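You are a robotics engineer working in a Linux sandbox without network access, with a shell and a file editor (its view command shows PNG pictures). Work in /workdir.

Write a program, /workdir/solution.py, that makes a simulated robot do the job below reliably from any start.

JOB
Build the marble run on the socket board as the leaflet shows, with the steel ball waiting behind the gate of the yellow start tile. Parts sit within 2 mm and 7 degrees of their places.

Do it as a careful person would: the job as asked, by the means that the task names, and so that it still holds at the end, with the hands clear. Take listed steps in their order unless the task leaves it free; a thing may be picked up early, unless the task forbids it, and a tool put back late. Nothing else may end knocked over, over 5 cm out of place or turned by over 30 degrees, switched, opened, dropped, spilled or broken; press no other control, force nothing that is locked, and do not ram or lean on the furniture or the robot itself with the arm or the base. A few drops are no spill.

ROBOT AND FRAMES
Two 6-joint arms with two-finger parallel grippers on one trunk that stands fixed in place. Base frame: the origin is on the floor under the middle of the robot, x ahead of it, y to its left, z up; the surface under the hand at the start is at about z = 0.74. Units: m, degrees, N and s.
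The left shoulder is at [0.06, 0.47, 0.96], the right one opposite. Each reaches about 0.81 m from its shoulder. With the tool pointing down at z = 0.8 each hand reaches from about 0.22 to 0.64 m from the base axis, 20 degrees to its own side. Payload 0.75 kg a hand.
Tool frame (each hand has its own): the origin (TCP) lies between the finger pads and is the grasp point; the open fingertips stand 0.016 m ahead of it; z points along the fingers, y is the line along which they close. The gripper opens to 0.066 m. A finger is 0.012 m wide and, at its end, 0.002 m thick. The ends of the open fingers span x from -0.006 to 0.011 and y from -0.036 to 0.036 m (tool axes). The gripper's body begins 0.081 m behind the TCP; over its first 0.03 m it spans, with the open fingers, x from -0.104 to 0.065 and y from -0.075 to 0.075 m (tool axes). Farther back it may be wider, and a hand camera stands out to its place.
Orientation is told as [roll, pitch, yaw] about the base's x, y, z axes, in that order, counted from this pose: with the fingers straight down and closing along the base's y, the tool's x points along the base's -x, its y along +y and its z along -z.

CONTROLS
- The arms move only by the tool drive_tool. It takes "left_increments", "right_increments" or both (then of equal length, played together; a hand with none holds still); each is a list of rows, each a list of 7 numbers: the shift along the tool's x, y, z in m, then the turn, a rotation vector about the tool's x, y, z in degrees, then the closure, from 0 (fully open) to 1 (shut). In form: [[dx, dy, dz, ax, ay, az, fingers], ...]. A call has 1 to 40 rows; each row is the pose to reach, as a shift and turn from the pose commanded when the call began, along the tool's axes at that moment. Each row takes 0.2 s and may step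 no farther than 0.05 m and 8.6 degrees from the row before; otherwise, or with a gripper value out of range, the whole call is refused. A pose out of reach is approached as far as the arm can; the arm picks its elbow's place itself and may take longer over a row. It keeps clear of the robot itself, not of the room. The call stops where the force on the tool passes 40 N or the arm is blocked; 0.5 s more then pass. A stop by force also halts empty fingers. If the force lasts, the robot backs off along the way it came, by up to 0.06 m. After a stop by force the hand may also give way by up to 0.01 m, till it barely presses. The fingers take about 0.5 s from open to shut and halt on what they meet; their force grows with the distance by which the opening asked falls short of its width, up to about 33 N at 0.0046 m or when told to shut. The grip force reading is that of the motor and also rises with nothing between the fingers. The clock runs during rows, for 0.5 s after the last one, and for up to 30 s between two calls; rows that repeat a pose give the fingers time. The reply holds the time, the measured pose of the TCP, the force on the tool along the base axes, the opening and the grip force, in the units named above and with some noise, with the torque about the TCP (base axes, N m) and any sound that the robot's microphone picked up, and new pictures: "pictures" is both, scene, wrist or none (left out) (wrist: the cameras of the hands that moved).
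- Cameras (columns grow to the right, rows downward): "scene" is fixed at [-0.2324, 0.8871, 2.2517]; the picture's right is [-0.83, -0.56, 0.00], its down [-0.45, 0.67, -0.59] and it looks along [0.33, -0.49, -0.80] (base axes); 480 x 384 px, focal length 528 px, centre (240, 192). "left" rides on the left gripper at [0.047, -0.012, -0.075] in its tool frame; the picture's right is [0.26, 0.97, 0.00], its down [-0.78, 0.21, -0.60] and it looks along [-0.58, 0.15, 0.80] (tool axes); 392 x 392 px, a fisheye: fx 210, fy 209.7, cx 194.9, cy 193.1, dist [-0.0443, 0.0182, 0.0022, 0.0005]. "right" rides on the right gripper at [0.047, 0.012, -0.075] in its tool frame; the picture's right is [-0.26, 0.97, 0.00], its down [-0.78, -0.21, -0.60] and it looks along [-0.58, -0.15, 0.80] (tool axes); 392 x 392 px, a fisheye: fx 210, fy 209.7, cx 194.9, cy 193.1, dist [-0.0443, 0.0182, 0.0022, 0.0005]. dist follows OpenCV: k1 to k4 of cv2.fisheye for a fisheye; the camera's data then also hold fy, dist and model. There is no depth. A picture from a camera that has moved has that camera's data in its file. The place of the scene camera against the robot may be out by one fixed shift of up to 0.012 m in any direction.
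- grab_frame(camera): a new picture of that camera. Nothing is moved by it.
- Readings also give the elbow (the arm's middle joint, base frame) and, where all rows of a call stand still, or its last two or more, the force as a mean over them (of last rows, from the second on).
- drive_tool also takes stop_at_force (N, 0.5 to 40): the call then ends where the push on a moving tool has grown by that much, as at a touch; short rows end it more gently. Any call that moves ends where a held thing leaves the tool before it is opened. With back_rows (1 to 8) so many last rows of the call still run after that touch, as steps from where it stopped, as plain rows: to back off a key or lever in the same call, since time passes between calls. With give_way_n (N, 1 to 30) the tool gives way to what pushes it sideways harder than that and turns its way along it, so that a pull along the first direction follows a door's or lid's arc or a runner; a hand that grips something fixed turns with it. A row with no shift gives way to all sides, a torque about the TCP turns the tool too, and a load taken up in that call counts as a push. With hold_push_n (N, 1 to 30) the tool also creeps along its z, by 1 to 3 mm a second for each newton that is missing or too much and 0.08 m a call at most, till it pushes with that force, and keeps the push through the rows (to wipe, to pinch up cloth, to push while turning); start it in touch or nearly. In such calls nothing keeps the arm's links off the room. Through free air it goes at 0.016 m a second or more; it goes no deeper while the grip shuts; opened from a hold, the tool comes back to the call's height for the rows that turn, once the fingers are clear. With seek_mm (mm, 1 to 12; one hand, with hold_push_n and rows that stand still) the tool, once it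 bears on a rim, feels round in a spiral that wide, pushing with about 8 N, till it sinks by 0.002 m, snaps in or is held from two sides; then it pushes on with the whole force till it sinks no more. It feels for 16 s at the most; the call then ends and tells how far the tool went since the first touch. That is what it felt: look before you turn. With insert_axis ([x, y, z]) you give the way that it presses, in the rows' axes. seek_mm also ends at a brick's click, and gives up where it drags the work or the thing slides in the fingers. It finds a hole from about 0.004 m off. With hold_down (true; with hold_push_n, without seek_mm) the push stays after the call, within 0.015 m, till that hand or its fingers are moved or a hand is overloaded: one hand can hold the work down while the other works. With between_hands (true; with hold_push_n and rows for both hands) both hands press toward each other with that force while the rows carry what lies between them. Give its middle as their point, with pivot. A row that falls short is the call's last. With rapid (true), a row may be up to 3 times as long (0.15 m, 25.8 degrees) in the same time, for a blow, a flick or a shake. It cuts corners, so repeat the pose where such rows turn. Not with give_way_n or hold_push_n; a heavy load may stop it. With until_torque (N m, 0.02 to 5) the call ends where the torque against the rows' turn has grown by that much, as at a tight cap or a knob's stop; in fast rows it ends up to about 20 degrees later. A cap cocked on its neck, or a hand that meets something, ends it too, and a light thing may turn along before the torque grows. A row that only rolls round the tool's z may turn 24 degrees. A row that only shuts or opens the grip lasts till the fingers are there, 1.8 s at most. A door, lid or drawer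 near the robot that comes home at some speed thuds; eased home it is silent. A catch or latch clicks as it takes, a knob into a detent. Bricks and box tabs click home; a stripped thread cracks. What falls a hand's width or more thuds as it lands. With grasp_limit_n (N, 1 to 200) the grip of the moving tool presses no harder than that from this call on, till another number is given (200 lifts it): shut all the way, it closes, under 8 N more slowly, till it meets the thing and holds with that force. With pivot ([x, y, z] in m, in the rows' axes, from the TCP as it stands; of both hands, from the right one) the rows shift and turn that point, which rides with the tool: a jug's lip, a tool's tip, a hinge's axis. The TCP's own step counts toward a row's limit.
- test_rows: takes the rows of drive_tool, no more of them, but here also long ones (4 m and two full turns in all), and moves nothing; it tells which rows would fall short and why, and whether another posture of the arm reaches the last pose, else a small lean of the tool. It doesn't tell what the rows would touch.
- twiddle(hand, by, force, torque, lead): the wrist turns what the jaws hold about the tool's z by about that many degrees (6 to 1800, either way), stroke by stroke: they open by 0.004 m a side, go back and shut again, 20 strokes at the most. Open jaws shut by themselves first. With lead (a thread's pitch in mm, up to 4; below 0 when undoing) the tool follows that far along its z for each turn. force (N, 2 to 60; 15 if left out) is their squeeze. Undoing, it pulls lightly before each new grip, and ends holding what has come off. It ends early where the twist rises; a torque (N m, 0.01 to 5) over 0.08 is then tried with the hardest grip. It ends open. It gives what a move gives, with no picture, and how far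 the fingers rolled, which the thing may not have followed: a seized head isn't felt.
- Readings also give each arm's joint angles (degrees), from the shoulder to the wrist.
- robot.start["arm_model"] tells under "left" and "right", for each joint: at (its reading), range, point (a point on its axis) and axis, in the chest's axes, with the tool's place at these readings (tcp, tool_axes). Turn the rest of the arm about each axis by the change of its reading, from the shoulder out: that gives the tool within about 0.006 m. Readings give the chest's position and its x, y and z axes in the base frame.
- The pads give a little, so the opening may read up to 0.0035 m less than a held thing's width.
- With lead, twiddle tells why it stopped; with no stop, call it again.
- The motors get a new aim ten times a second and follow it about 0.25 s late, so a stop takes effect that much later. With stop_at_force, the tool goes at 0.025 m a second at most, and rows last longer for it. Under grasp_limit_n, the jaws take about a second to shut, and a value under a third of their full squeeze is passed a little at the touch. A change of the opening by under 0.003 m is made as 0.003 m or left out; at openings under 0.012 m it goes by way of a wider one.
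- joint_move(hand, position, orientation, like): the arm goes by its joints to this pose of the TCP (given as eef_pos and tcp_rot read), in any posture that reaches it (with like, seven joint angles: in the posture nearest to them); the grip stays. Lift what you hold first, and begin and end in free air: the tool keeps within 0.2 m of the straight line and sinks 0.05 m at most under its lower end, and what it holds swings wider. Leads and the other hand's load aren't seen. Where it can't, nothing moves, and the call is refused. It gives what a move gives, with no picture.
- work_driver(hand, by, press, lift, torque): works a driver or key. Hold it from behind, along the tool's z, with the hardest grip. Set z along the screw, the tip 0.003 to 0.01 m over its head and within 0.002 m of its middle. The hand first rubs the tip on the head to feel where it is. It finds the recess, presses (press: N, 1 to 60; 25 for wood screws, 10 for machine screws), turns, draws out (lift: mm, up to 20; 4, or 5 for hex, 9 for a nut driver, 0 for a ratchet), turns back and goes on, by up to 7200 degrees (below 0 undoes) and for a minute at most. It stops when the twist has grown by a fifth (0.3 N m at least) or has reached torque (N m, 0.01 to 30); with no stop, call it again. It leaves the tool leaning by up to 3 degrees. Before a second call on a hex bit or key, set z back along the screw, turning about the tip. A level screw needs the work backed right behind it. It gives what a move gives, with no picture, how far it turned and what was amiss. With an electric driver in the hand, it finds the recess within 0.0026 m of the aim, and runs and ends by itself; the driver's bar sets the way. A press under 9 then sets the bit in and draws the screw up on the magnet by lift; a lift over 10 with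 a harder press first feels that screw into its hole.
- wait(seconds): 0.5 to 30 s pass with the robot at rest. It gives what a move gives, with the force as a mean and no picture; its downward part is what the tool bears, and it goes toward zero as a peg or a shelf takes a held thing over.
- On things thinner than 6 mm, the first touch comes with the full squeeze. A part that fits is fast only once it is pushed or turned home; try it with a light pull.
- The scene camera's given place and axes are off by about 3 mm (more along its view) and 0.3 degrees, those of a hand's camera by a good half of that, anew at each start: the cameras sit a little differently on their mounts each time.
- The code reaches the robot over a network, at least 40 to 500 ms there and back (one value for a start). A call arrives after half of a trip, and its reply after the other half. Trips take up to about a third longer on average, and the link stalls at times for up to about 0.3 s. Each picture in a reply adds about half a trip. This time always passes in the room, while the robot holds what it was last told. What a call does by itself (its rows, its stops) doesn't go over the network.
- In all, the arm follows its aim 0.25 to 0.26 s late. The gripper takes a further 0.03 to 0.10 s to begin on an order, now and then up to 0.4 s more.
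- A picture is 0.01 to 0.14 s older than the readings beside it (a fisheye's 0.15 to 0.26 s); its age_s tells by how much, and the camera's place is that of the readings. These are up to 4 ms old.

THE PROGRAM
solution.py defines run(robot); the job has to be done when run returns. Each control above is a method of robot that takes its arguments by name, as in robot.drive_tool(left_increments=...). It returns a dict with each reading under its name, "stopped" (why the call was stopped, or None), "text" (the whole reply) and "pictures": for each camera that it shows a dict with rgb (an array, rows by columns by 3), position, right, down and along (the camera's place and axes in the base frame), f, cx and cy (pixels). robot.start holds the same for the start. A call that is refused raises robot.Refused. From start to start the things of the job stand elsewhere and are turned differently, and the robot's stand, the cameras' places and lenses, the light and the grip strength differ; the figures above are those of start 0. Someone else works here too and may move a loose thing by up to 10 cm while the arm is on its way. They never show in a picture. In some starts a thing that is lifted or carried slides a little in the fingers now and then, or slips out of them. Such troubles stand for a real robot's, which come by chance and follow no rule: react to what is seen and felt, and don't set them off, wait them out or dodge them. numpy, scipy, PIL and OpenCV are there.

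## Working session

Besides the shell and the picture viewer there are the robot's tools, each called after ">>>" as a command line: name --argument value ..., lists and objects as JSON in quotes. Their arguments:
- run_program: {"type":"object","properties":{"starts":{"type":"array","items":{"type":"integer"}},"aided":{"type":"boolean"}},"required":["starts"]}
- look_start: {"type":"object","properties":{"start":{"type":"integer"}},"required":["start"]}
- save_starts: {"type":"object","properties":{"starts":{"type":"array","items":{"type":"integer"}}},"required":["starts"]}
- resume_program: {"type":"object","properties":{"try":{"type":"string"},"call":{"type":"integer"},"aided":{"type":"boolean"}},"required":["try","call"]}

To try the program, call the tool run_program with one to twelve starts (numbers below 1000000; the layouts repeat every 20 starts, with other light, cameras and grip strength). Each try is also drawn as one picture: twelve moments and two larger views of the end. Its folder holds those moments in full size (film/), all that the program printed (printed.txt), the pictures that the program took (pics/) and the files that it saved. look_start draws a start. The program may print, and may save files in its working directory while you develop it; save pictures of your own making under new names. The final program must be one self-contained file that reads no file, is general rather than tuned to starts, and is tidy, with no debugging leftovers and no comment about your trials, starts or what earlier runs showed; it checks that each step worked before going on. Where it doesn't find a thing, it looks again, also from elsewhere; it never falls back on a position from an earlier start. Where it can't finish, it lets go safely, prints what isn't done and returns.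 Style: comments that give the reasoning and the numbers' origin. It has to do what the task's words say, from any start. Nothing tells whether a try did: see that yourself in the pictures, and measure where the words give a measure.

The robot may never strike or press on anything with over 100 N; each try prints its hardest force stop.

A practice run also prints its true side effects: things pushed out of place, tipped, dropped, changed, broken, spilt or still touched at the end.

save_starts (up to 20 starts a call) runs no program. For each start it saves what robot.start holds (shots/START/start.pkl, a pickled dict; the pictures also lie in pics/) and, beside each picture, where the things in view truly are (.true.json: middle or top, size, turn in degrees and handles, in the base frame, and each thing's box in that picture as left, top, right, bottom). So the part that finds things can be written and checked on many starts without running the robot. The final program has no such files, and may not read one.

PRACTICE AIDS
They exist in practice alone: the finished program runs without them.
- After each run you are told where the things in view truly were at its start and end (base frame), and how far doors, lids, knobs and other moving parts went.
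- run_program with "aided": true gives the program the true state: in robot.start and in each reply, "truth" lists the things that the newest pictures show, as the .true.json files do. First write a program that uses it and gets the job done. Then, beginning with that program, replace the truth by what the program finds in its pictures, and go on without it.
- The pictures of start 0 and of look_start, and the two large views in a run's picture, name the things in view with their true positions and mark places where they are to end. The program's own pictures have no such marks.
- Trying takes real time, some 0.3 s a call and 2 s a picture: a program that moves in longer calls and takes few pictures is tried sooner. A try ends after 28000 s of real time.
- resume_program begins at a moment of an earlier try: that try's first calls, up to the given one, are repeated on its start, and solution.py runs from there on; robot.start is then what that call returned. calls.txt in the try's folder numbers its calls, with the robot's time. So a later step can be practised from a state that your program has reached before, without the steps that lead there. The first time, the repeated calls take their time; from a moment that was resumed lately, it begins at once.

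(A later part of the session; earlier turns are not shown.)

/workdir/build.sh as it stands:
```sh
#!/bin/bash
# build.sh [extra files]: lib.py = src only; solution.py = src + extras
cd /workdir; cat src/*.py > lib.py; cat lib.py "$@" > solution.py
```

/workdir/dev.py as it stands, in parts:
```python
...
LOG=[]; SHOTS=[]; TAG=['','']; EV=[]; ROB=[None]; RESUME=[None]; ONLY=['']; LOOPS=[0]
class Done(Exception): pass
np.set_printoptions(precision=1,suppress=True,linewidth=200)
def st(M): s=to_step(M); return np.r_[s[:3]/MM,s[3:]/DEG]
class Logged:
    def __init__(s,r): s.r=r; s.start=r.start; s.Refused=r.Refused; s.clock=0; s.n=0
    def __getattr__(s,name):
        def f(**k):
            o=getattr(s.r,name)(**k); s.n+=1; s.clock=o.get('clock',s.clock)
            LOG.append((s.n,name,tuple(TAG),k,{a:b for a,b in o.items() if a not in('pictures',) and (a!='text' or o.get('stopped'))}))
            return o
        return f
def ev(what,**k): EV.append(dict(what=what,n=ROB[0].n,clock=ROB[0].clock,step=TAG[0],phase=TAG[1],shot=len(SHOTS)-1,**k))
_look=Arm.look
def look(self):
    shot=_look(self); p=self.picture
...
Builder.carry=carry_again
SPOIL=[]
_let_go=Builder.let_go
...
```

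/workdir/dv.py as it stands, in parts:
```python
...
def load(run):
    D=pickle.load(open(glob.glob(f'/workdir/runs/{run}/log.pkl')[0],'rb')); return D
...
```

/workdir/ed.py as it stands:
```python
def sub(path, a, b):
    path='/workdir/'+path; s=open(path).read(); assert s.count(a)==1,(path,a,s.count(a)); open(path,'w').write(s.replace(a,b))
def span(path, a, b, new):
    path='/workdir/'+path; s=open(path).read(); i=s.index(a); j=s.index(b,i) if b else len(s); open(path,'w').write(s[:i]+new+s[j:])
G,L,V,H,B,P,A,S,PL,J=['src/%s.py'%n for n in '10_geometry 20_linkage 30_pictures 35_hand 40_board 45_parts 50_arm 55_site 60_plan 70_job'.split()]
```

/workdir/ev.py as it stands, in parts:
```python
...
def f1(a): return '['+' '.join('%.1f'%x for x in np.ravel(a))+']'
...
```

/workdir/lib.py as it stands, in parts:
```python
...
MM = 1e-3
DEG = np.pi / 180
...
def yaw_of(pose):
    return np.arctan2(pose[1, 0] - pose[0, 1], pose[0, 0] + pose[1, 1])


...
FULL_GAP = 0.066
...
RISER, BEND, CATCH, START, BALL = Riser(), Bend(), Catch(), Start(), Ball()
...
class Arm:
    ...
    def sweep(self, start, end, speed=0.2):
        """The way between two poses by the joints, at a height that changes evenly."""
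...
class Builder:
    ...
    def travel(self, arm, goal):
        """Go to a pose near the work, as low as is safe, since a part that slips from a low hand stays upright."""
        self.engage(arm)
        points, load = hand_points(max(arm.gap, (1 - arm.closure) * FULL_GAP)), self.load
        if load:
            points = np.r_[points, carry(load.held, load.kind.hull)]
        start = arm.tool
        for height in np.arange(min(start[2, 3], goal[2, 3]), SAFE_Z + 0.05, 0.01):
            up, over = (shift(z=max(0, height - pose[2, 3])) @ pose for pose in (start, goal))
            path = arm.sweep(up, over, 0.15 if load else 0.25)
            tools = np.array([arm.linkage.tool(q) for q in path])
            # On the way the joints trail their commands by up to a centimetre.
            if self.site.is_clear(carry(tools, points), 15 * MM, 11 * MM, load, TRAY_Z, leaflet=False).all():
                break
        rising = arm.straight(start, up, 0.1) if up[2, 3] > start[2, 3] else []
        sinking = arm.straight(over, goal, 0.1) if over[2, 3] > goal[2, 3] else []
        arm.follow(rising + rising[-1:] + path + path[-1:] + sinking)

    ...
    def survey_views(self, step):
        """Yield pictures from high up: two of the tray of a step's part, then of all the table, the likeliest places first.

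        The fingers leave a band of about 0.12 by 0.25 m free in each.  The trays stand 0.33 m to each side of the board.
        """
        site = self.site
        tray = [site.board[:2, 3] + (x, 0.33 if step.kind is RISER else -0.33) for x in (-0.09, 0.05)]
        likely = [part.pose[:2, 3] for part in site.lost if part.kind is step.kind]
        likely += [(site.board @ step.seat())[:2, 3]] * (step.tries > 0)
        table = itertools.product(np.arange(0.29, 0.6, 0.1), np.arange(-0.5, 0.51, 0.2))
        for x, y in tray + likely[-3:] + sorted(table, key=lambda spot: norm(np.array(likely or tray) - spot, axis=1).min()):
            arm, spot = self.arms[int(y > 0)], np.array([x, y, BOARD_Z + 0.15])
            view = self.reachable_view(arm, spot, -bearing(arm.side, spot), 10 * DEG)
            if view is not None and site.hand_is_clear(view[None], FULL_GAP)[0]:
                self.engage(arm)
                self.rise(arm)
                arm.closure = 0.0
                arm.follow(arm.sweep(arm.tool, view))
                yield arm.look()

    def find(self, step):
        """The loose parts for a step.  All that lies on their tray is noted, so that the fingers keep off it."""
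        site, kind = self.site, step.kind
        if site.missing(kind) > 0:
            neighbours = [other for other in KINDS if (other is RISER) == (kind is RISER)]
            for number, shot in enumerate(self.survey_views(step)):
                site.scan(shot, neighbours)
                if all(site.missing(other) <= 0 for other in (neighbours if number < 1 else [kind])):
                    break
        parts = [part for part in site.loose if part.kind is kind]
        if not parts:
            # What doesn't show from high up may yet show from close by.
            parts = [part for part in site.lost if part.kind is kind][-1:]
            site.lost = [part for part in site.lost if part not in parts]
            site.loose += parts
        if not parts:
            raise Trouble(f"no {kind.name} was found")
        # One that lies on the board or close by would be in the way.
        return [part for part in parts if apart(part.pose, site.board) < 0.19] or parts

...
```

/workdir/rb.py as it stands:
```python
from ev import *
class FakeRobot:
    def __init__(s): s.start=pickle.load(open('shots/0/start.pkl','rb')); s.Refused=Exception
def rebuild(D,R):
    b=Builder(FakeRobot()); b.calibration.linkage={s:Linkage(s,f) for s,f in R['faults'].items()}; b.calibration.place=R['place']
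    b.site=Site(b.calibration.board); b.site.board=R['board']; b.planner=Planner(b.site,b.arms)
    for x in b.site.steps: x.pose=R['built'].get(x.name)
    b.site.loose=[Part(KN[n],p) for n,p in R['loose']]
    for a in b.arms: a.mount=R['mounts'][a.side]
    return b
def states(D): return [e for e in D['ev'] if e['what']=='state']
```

View /workdir/v/a.png

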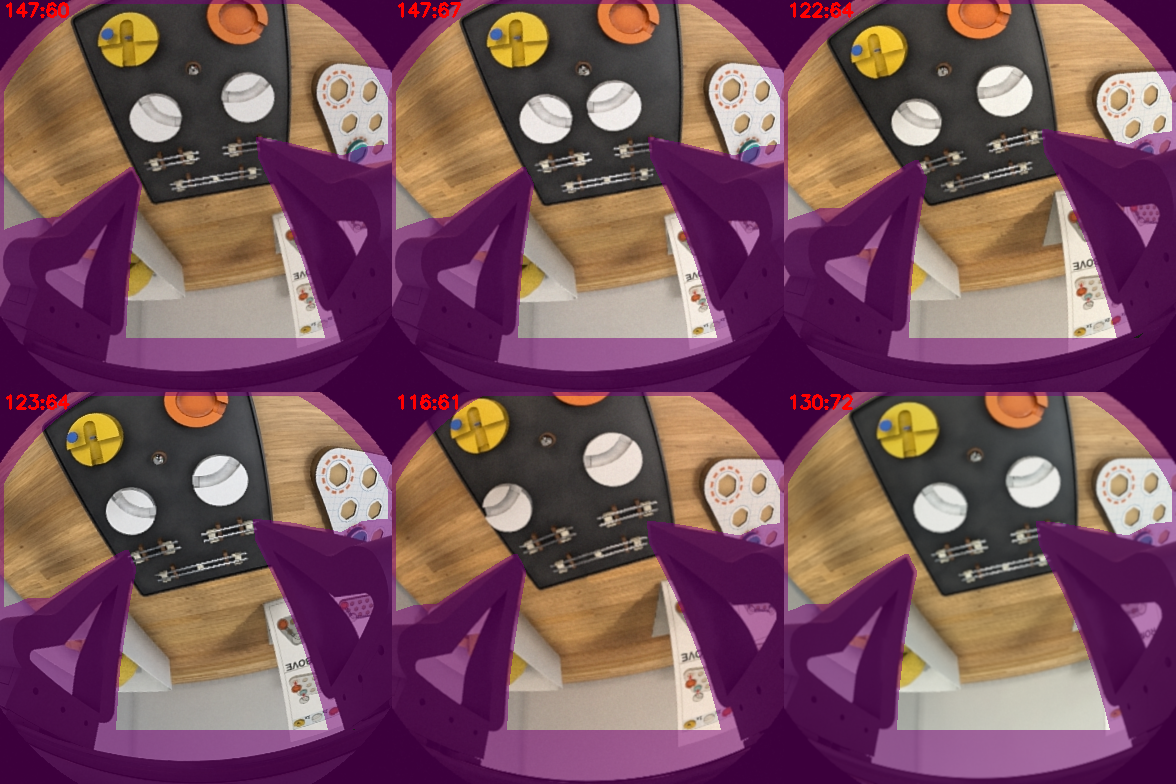

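```bash
cd /workdir && export OMP_NUM_THREADS=1 OPENBLAS_NUM_THREADS=1; python3 - <<'E'
from ed import *
sub(J,'for x in (-0.09, 0.05)]','for x in (-0.13, 0.05, -0.05)]')
sub(J,'"""Yield pictures from high up: two of the tray','"""Yield pictures from high up: three of the tray')
sub(J,'(neighbours if number < 1 else [kind])','(neighbours if number < 2 else [kind])')
sub(J,'''        start = arm.tool
        for height''','''        # A ball that slips rolls on with the hand's speed.
        start, speed = arm.tool, 0.25 if not load else 0.06 if load.kind is BALL else 0.15
        for height''')
sub(J,'path = arm.sweep(up, over, 0.15 if load else 0.25)','path = arm.sweep(up, over, speed)')
sub('dev.py','''    def __getattr__(s,name):
        def f(**k):
            o=getattr(s.r,name)(**k); s.n+=1''','''    def __getattr__(s,name):
        def f(**k):
            cut=False
            if name=='drive_tool' and ARMED:
                (key,rows),=k.items(); share,closure=ARMED.pop(); i=int(share*(len(rows)-1)); cut=True
                k={key:[r[:6]+[closure if j>=i else r[6]] for j,r in enumerate((rows+rows[-1:]*3)[:i+3][:40])]}
            o=getattr(s.r,name)(**k); s.n+=1
            if cut: o['stopped']='test drop at %s'%o[key[:-11]+'_eef_pos']
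            s.n+=0''')
sub('dev.py',"class Done(Exception): pass","class Done(Exception): pass\nARMED=[]; DROP=[]")
sub('dev.py','SPOIL=[]','''_travel=Builder.travel
def travel(b,arm,goal):
    if b.load and DROP and TAG[1] in('insert','put_down'):
        share=DROP.pop(0)
        if share is not None: ARMED.append((share,max(0,1-(b.load.kind.width+12*MM)/FULL_GAP)))
    _travel(b,arm,goal)
Builder.travel=travel
SPOIL=[]''')
E
python3 res.py 029_start149 'rail from tower 2'; echo "DROP+=[0.75,None,0.6,None,None,0.8,None,0.55]" >> resume.py; ./build.sh dev.py resume.py; python3 -c "import solution"
```

```text
call 328 the rail from tower 2 to 3
```

>>> resume_program --try "029_start149" --call 328

```text
start 149: the program ran to its end; ended at 3026 s after 1144 calls; force stops 0; side effects: none; picture: runs/030_start149/film.png
truly, at the start (base frame, m): socket board middle [0.455, -0.029, 0.748], turned -89.0 degrees; teal riser middle [0.302, 0.359, 0.75], turned -83.0 degrees; teal riser middle [0.302, 0.271, 0.75], turned -101.0 degrees; teal riser middle [0.374, 0.359, 0.75], turned -70.0 degrees; teal riser middle [0.374, 0.271, 0.75], turned -87.0 degrees; teal riser middle [0.446, 0.359, 0.75], turned -106.0 degrees; teal riser middle [0.446, 0.271, 0.75], turned -78.0 degrees; teal riser middle [0.531, 0.345, 0.75], turned -123.0 degrees; teal riser middle [0.525, 0.238, 0.751], turned -30.0 degrees; yellow start tile middle [0.3, -0.401, 0.754], turned -15.0 degrees; white bend tile middle [0.393, -0.292, 0.751], turned 75.0 degrees; white bend tile middle [0.398, -0.4, 0.751], turned 10.0 degrees; orange catch tile middle [0.299, -0.293, 0.751], turned -125.0 degrees; short track rail middle [0.461, -0.294, 0.754], turned -90.0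 degrees; long track rail middle [0.508, -0.346, 0.754], turned -90.0 degrees; short track rail middle [0.462, -0.398, 0.754], turned -90.0 degrees
truly, at the end (base frame, m): socket board middle [0.455, -0.029, 0.748], turned -89.0 degrees; teal riser middle [0.402, 0.12, 0.79], turned -90.0 degrees; teal riser middle [0.402, 0.12, 0.77], turned 150.0 degrees; teal riser middle [0.402, 0.12, 0.76], turned -150.0 degrees; teal riser middle [0.402, 0.12, 0.78], turned -90.0 degrees; teal riser middle [0.506, 0.062, 0.76], turned -150.0 degrees; yellow start tile middle [0.402, 0.121, 0.803], turned -30.0 degrees; white bend tile middle [0.509, -0.119, 0.77], turned 31.0 degrees; white bend tile middle [0.506, 0.062, 0.79], turned 90.0 degrees; orange catch tile middle [0.405, -0.18, 0.76], turned -148.0 degrees; short track rail middle [0.405, 0.03, 0.758], turned -81.0 degrees; long track rail middle [0.558, -0.09, 0.743], turned -92.0 degrees; short track rail middle [0.457, -0.149, 0.766], turned -150.0 degrees; tile tray middle [0.403, -0.326, 0.746], turned -91.0 degrees; black plug middle [0.51, 0.788, 0.746], turned -180.0 degrees; riser tray middle [0.41, 0.315, 0.744], turned -90.0 degrees
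truly, parts that move: blue release key slides from 0 (shut) to 5 (open) mm: -0 at the start, -0 to -0 on the way, -0 at the end
Trouble: the right arm was stopped: test drop at [0.5082, -0.0391, 0.8201]
Trouble: the long track rail is no longer where it was seen
Trouble: the long track rail is no longer where it was seen
the rail from tower 2 to 3: it lies askew
Trouble: the long track rail is no longer where it was seen
Trouble: the long track rail is no longer where it was seen
Trouble: the left arm was stopped: test drop at [0.4595, 0.0892, 0.8348]
the rail from tower 1 to 2: it lies askew
Trouble: the short track rail is no longer where it was seen
the rail from tower 1 to 2: it lies askew
Trouble: the fingers missed the short track rail
the rail from tower 1 to 2: it lies askew
Trouble: the short track rail is no longer where it was seen
the rail from tower 1 to 2: it lies askew
Trouble: the short track rail is no longer where it was seen
the rail from tower 1 to 2: it lies askew
Trouble: the fingers missed the short track rail
the rail from tower 1 to 2: it lies askew
Trouble: the fingers missed the short track rail
the rail from tower 1 to 2: it lies askew
Trouble: the short track rail is no longer where it was seen
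the rail from tower 1 to 2: it lies askew
Trouble: the short track rail is no longer where it was seen
the rail from tower 1 to 2: it lies askew
Trouble: the short track rail is no longer where it was seen
Trouble: no arm can take the short track rail to its place
the rail from tower 2 to 3: it lies askew
Trouble: the fingers missed the steel ball
the rail from tower 1 to 2: it lies askew
Not done: the rail from tower 2 to 3; the rail from tower 1 to 2
clock 3026 calls 1472 shots 339
```

```bash
cd /workdir && export OMP_NUM_THREADS=1 OPENBLAS_NUM_THREADS=1; python3 - <<'E'
from rb import *
D=load('030_start149')
for e in D['ev']:
    if e['what']=='trouble': print('  T',e['n'],e['shot'],e['text'][:70])
    if e['what']=='locate' and 'rail' in e['kind'] and e['phase']!='scan' and e['shot']<135: P=e['fit'][0]; print('#%d %s %s %d/%d'%(e['shot'],e['phase'][:5],e['kind'][:1],e['fit'][2],e['fit'][3]),f1(P[:3,3]*1e3),f1(Rotation.from_matrix(P[:3,:3]).as_euler('xyz',degrees=True)))
    if e['what']=='scan' and e['shot']<135:
        L=[(n[:1],f1(p[:3,3]*1e3),int(yaw_of(p)/DEG)) for n,p in e['loose'] if 'long' in n]
        if L: print('scan',e['shot'],L)
E
```

```text
#0 appro l 98/104 [510.1 -348.3 754.2] [-0.1 0.5 90.6]
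#1 pick l 76/92 [510.4 -347.9 776.9] [-1.2 0.4 90.5]
  T 342 1 the right arm was stopped: test drop at [0.5082, -0.0391, 0.8201]
#3 check l 33/64 [511.6 -30.3 783.6] [0.8 7.6 -87.8]
#4 check l 27/64 [510.4 -32.4 783.3] [0.5 6.8 -88.8]
#5 check l 34/64 [510.1 -31.5 784.4] [0.3 9.1 -88.6]
#37 appro l 16/72 [505.9 -346.3 758.5] [0.3 -32.8 90.3]
  T 455 37 the long track rail is no longer where it was seen
#39 check l 38/68 [513.8 -30.0 785.4] [7.2 5.1 -88.2]
#40 check l 34/68 [508.7 -32.5 784.5] [4.5 14.4 -88.7]
#41 check l 50/100 [509.7 -35.1 786.2] [6.2 4.0 -88.6]
#73 appro l 14/72 [512.4 -346.7 758.6] [-0.6 -33.7 91.0]
  T 568 73 the long track rail is no longer where it was seen
#75 check l 42/63 [508.0 -28.8 780.6] [15.5 8.0 -91.4]
#76 check l 25/64 [511.1 -31.3 780.2] [-0.2 10.3 -88.1]
#77 check l 51/100 [509.8 -35.2 785.4] [11.0 3.8 -88.4]
#80 appro l 30/63 [508.5 -28.0 779.5] [15.4 8.1 -92.2]
  T 597 80 the long track rail is no longer where it was seen
#82 check l 35/64 [510.8 -29.9 781.2] [0.1 9.6 -88.1]
#83 check l 28/64 [510.1 -32.1 783.0] [0.5 6.8 -88.2]
#84 check l 34/64 [510.6 -34.1 778.6] [0.3 7.5 -88.6]
#117 appro l 37/92 [508.9 -26.7 779.8] [15.5 7.7 -91.2]
  T 712 117 the long track rail is no longer where it was seen
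#119 check l 32/64 [511.0 -30.1 780.8] [-0.1 10.4 -88.4]
#120 check l 31/66 [512.9 -35.7 786.7] [1.6 14.2 -84.8]
#121 check l 48/96 [510.2 -31.3 784.4] [0.6 8.2 -88.8]
#129 appro s 70/76 [464.1 -296.3 754.9] [-5.2 -0.5 90.4]
#130 pick s 55/62 [464.5 -296.5 777.2] [-5.6 -0.2 90.3]
#131 put_d s 54/62 [312.7 -36.2 764.2] [0.7 0.5 119.8]
#132 appro s 66/76 [312.1 -36.0 743.4] [0.1 0.6 120.8]
#133 pick s 49/63 [311.7 -35.8 764.6] [0.2 0.0 120.8]
  T 783 133 the left arm was stopped: test drop at [0.4595, 0.0892, 0.8348]
  T 824 146 the short track rail is no longer where it was seen
  T 869 159 the fingers missed the short track rail
  T 912 173 the short track rail is no longer where it was seen
  T 953 186 the short track rail is no longer where it was seen
  T 998 199 the fingers missed the short track rail
  T 1044 212 the fingers missed the short track rail
  T 1085 225 the short track rail is no longer where it was seen
  T 1126 238 the short track rail is no longer where it was seen
  T 1167 251 the short track rail is no longer where it was seen
  T 1223 266 no arm can take the short track rail to its place
  T 1359 309 the fingers missed the steel ball
```

```bash
cd /workdir && ls && wc -l src/* && cat build.sh && cat resume.py && ls runs | tail -20
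```

```text
X.pkl
a1.py
a2.py
a3.py
a4.py
a5.py
a6.py
a7.py
build.sh
c8.py
cal0.pkl
dev.py
dv.py
e1.py
e2.py
ed.py
ev.py
geo.py
kin.py
lib.py
m1.py
m2.py
m3.py
m4.py
m5.py
mont.py
mv.py
o1.txt
o2.txt
old
p1.py
pics
plan_after.txt
plan_before.txt
r_ACD.pkl
r_ACD3.pkl
r_ACDany.pkl
r_ACDany3.pkl
r_AD.pkl
r_ADany3.pkl
r_mid3.pkl
r_old.pkl
r_old3.pkl
rails.pkl
rb.py
res.py
resume.py
runs
shots
solution.py
src
start0
t1.py
t10.py
t11.py
t12.py
t13.py
t14.py
t15.py
t16.py
t17.py
t18.py
t19.py
t2.py
t20.py
t21.py
t22.py
t23.py
t24.py
t25.py
t26.py
t27.py
t28.py
t29.py
t3.py
t30.py
t31.py
t32.py
t33.py
t34.py
t35.py
t36.py
t37.py
t38.py
t39.py
t4.py
t40.py
t41.py
t42.py
t43.py
t44.py
t5.py
t6.py
t7.py
t8.py
t9.py
v
vis.py
x3.py
x4.py
xlib.py
  100 src/10_geometry.py
  113 src/20_linkage.py
  226 src/30_pictures.py
   85 src/35_hand.py
  110 src/40_board.py
  446 src/45_parts.py
  184 src/50_arm.py
  193 src/55_site.py
  109 src/60_plan.py
  440 src/70_job.py
 2006 total
#!/bin/bash
# build.sh [extra files]: lib.py = src only; solution.py = src + extras
cd /workdir; cat src/*.py > lib.py; cat lib.py "$@" > solution.py
RESUME[0]='eJytmAlUU8cax4PIIgqyFYEKhqUQlSUsD4WAF0UdEESQxahcJWAglECYkLBvKlBEpFKoWq0rsqlPrCs2yEW0T7FaUIRqRcWlimjFVmtd4X03McLr6XsHT989Zw4T5v/NfL/7zfLNzRuVjRks7mgGg5Eq4EmwClcNqskSnoSPR3FVoJ6IVef7Kv4dLRRFx+PRyDvH34V+5GbJEn4SVuOaQlUi4DPFvDghM0YsSmBKRKl8MdMZ/jJdsLq8gyQBL5mPNbhQZWBNhblAJMFj/JfL26NEPPEKrEXisSwSj2MhokSP0y/91hwR/YMctb7KtYiy6rz6STb5PSKuLzhnSmj68kmszUJU/6BHQ0i4LW3B9lVz10bUrGW3/dq6HRC1o6w2JPU4E4Q6IJw1f6yo+LgNIqx/tF+zKzWJ7nqwKjNrHyJ63ao2FHFDQTiehRjvnr+oEE8UFT5f4bQ0TijButlYj8XVh9/iuGTgdmKKYpSvAOuT2ACIDFn0aFcq+RtgtHRj0e600BIkeysIH+fe74uoY2N5WuWHEIz/ETiqaC9SWtQjWcviMZfUnjcjYo900qOBewwQGrFQo7qpy6kxXtcRp5P9QKOyYOF7/5Dn9sHB34RhF0E4YaREQwTOwwmMSWwCBKZygv68H+LKEJFEmHJKZneiRpWYlqYzXlVAYN5UPC20B8b7GAgU7W1KiwrEkcV8Orrg+A4gCAo1qHuhBcKJLMS5s00jQ9vwBuLcLJt4+ft914YIiPyMW2i/YTMIzT6cwGU4gTmJJwEBkyZ4c/RihftURGxl6MzJtH6AOP/ae9+ZZacJBJO6db/LqYfxLIBA0d6ntLBDnJeXTFP0oyF8e4IrAopW5oHQEghe/pza2B5si2TVhQ7lkplXhxFUyAloodWHEwybRS7YmsSfAIGNPAa/aW+YfgJRCT0RvYZevUh2K8zCr+tyHiKODnSoRxXRk8MWhIr2+0MWstYZo/34r6cDQWKFFU/dG4QsILhta/DZtJqvEWfgRtfgs76v/nMWcV756YBw8t8icMJTSDwVCOzkBBNsBtF5RJTml23aU2mDZBU7DNjnvBiIOmX/RP+PAxEwnj3EQNFuO2ThqaW7nxW5FSFqT9nHW7Z50SvbAdaBruVcn6ZMBpL1uYeVH3wer/RHRU6ArLQ2gtDxb60DJ8wmsRMQONMEA68v7lz4JSLWWzhmx39kCY5F9DFu2eTQBMe7TTSEMJ4LECjb31s0Tgw5Ob95Qh4Q7LLuMHY2AKErxO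D529qM8+c3ocZJ3Yz9xp88lu9N8AwMXwf/+FvrwAm7kXgaEEyXx6C2zsMHdtdVB7obtlybihqtdc4e+zX3ABCw51KdhfRe5A4EinY7pYUZ8pxsl2fgXVoMBEspozuJHiD0gBhYR4SYac6yRI0am7J3LmqzH4rBsHXA+XAC1+EEniT2AoIZ8hgUn6lftgUR5cHxXiVdsAC/W/5scXJ6EhA4OgvfOlTAeAQQKNpthiw4bctmFBbPjgSC+m/exLyYDEJvFvIcH+rVsLdZFzXqBbmOubRTZdhK3tYQ/LDAfAcIZ46UwJyhOBVTBXESPjOKn7iCKYkT8ofvS7NI7AM0s+WHGNu75ya8/ZKOrFWnZ/YiToc5VcD3uQv7kr9PUFJ8Fow9hz4W5e33lRYHkWyQ03w/5bgnrGrb9OVPshJBOBdm1O+n9U40rdFBsqv9xV2517uUM2pQSUPPKPR/o3HBviT2A5p5QNMzurnMTb0BUQ8PyV6t3VmKZC+2hFkNZO5CxLExrjKjuPEwtj/QKNpLhixkT/V3ff00Rxdovs7O3/yTKQgDIDbq0kCdAqt81KhlLG1lR635y3Ni/khpmO9o0vlCoSiVCTmPWPInHiccSOIFwBMEbvaIy2o6T78BnmSj2gsf64KbZzn+HjbfwVxzD39WuoJ+6cE0j7xdT2kxgDw1TWwLw25Mh7m2tt2uxWMKCBfCalFVW/DtAksGhOmxSTFX/daw6Ox+v1pCPpRHJOYlxvKZ0TxJtOBPPK44lMRhwBNO86CC2JIv54K/JYfZMXdikez3L9f5219mI+KUe6vOPHcWjL4IAqloj1FaIMT5QVWWuXuA3r9aDh15begAQi4LyZ75enOKav6AHXgs70wLGToUHxkxu2X72sJWEC4eIY9UnlwJRSLIGJeQeCl4HcHi6jLkKSMdKTEvOl6ebmKSxMugeTn4mveNR4L7tGP0ygi1vmCyBFH501ptQ8x5kDBuartYUnIPXIiU731HXz2ZOg0svkVpZrUAHTHqImvUhQREXa0NLw8IDgAhD3okQxPSqsOeQUfsAMrtCJ0MDG440bYOeux1/LXJz/cXEEaNEAqk0SyuFkOeNvOFzCieUIhXkJgP7sewlPFvRTP0uzOm/lhqgmZkhwdsnH3RHRFd67Pqf2U4Qg+xLNSk3514hx1Zp7T4CTWlbT1crv4W0siu+J/M/GdgEApASNs33E1BM6D9i6za20qLKnDfPf7S+rzPQBg3cvc/ZXHHy+OSGDs8BPEkFgJDAryw/LOWta+aOukQCBNWFUG+mj514+kDdZAx9sw/eSRzdR10kyiHXXTS4sIYsOhZsOSmPhzoOeclqsE8I2BYtKxjbXs3CEUgzNWuONyeOw4Radf02ipK1WnTrWY/lE4AhskFuYYbX4MwaeQMmCWAKSMGf5PB35XtgUePnKui/f38hGenCqJSnrbXXbCHpOn63hNX952xAhOJ/LDpXPXFjr1gUeV7r/D+ekStOzwwvTzXGFEd49z2q8qiQCgF4botc67kTspAVGrq3M6XMSa0v6MS9y+pB39t6r8Kb2gAYcpI/eVz1aESw5MKJck4NRunKa5rQn6MBKeTOAMGLG96ek41txARPtee/LI7JB5Rq403t230skDUgci31UFHVBERErnJUffhRERt11Uvj/XbhSjDhfvuFr+BOeS8ovTw8lA2ZOyObiXR/bCv8soiw71mPkWU5rzXpr6qTxFh5Nujm/l8FqKMkqoi7tkx6A5vemoceoiopTdTgo58Cu/FhpTGHTpIKq5F4rhYgQRnkjgLHNxUm+0aexkSiAyLnLDUzQSi0loehws8PkLUoXv1OZ4PemEW9D169AjNRNTxlAsHVDYsRNSUagvXkzXBiPBM0mU8i9QE8/KIfpPtwCfwrLF08IbNa8rSrY5V64oRobdmSdpi/nlEhXr87Gs1hUJEpGr1A/U5BYgKSTurX8kMgstf2Jor4/1s3+0tSUJeNB9nkzgHPLwe7N3ktV0G18UjUq8rp3vp62BlXznzFqJe9FZeMmx+rYhDgkiaCHHIzcZ5LAHQrYRZtApmUfsK20m9Ihij94zZtkPzLiPqdr5YbemDUYioCa9LzfmZvqmuhoEeP24ynXDZBFHnUmdyt7wwgNNjsQOza8lNONYjV/52I4cNwnzokR/20tQ/5TSi7lilVG7TqkbEg6rwzbqBLfDO7ML8G7K+AWHBCGeRAGZKIbj6GXjQnh9I1ky5Aq62xoQ2uMIt4naGJ6sqfw8iqj+vjm/nhkHHRbSrfdnlTyz/iYhzgrbGJR1wbzt1RWNqQNkayAh7j4Vo31gHwjXg6gKDPdu9GtzAVYvmPbGBPuBqdZX2qqIiRB28ax+sE1AIwuIRb/waDPm3hmSpmI/XZuMSeNHvhY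L091WpfB1ESZPT8ToSlwoyefKwSsRx/GT8eTZezxLo+6sIjKGYQ7GGMgUKG4obFE8os6D4QgmEEgpF3Z/xX79kONFfMpxx2f+QuNASV/wFSIzfSegdHlIlQRydLMHvWPrLSrk/Qyp1+DcTgkzY'
DROP+=[0.75,None,0.6,None,None,0.8,None,0.55]
025_start118
026_start121
026_start122
026_start123
026_start124
026_start126
026_start130
026_start134
026_start138
027_start134
028_start134
029_start140
029_start141
029_start142
029_start145
029_start147
029_start149
029_start154
029_start159
030_start149
```

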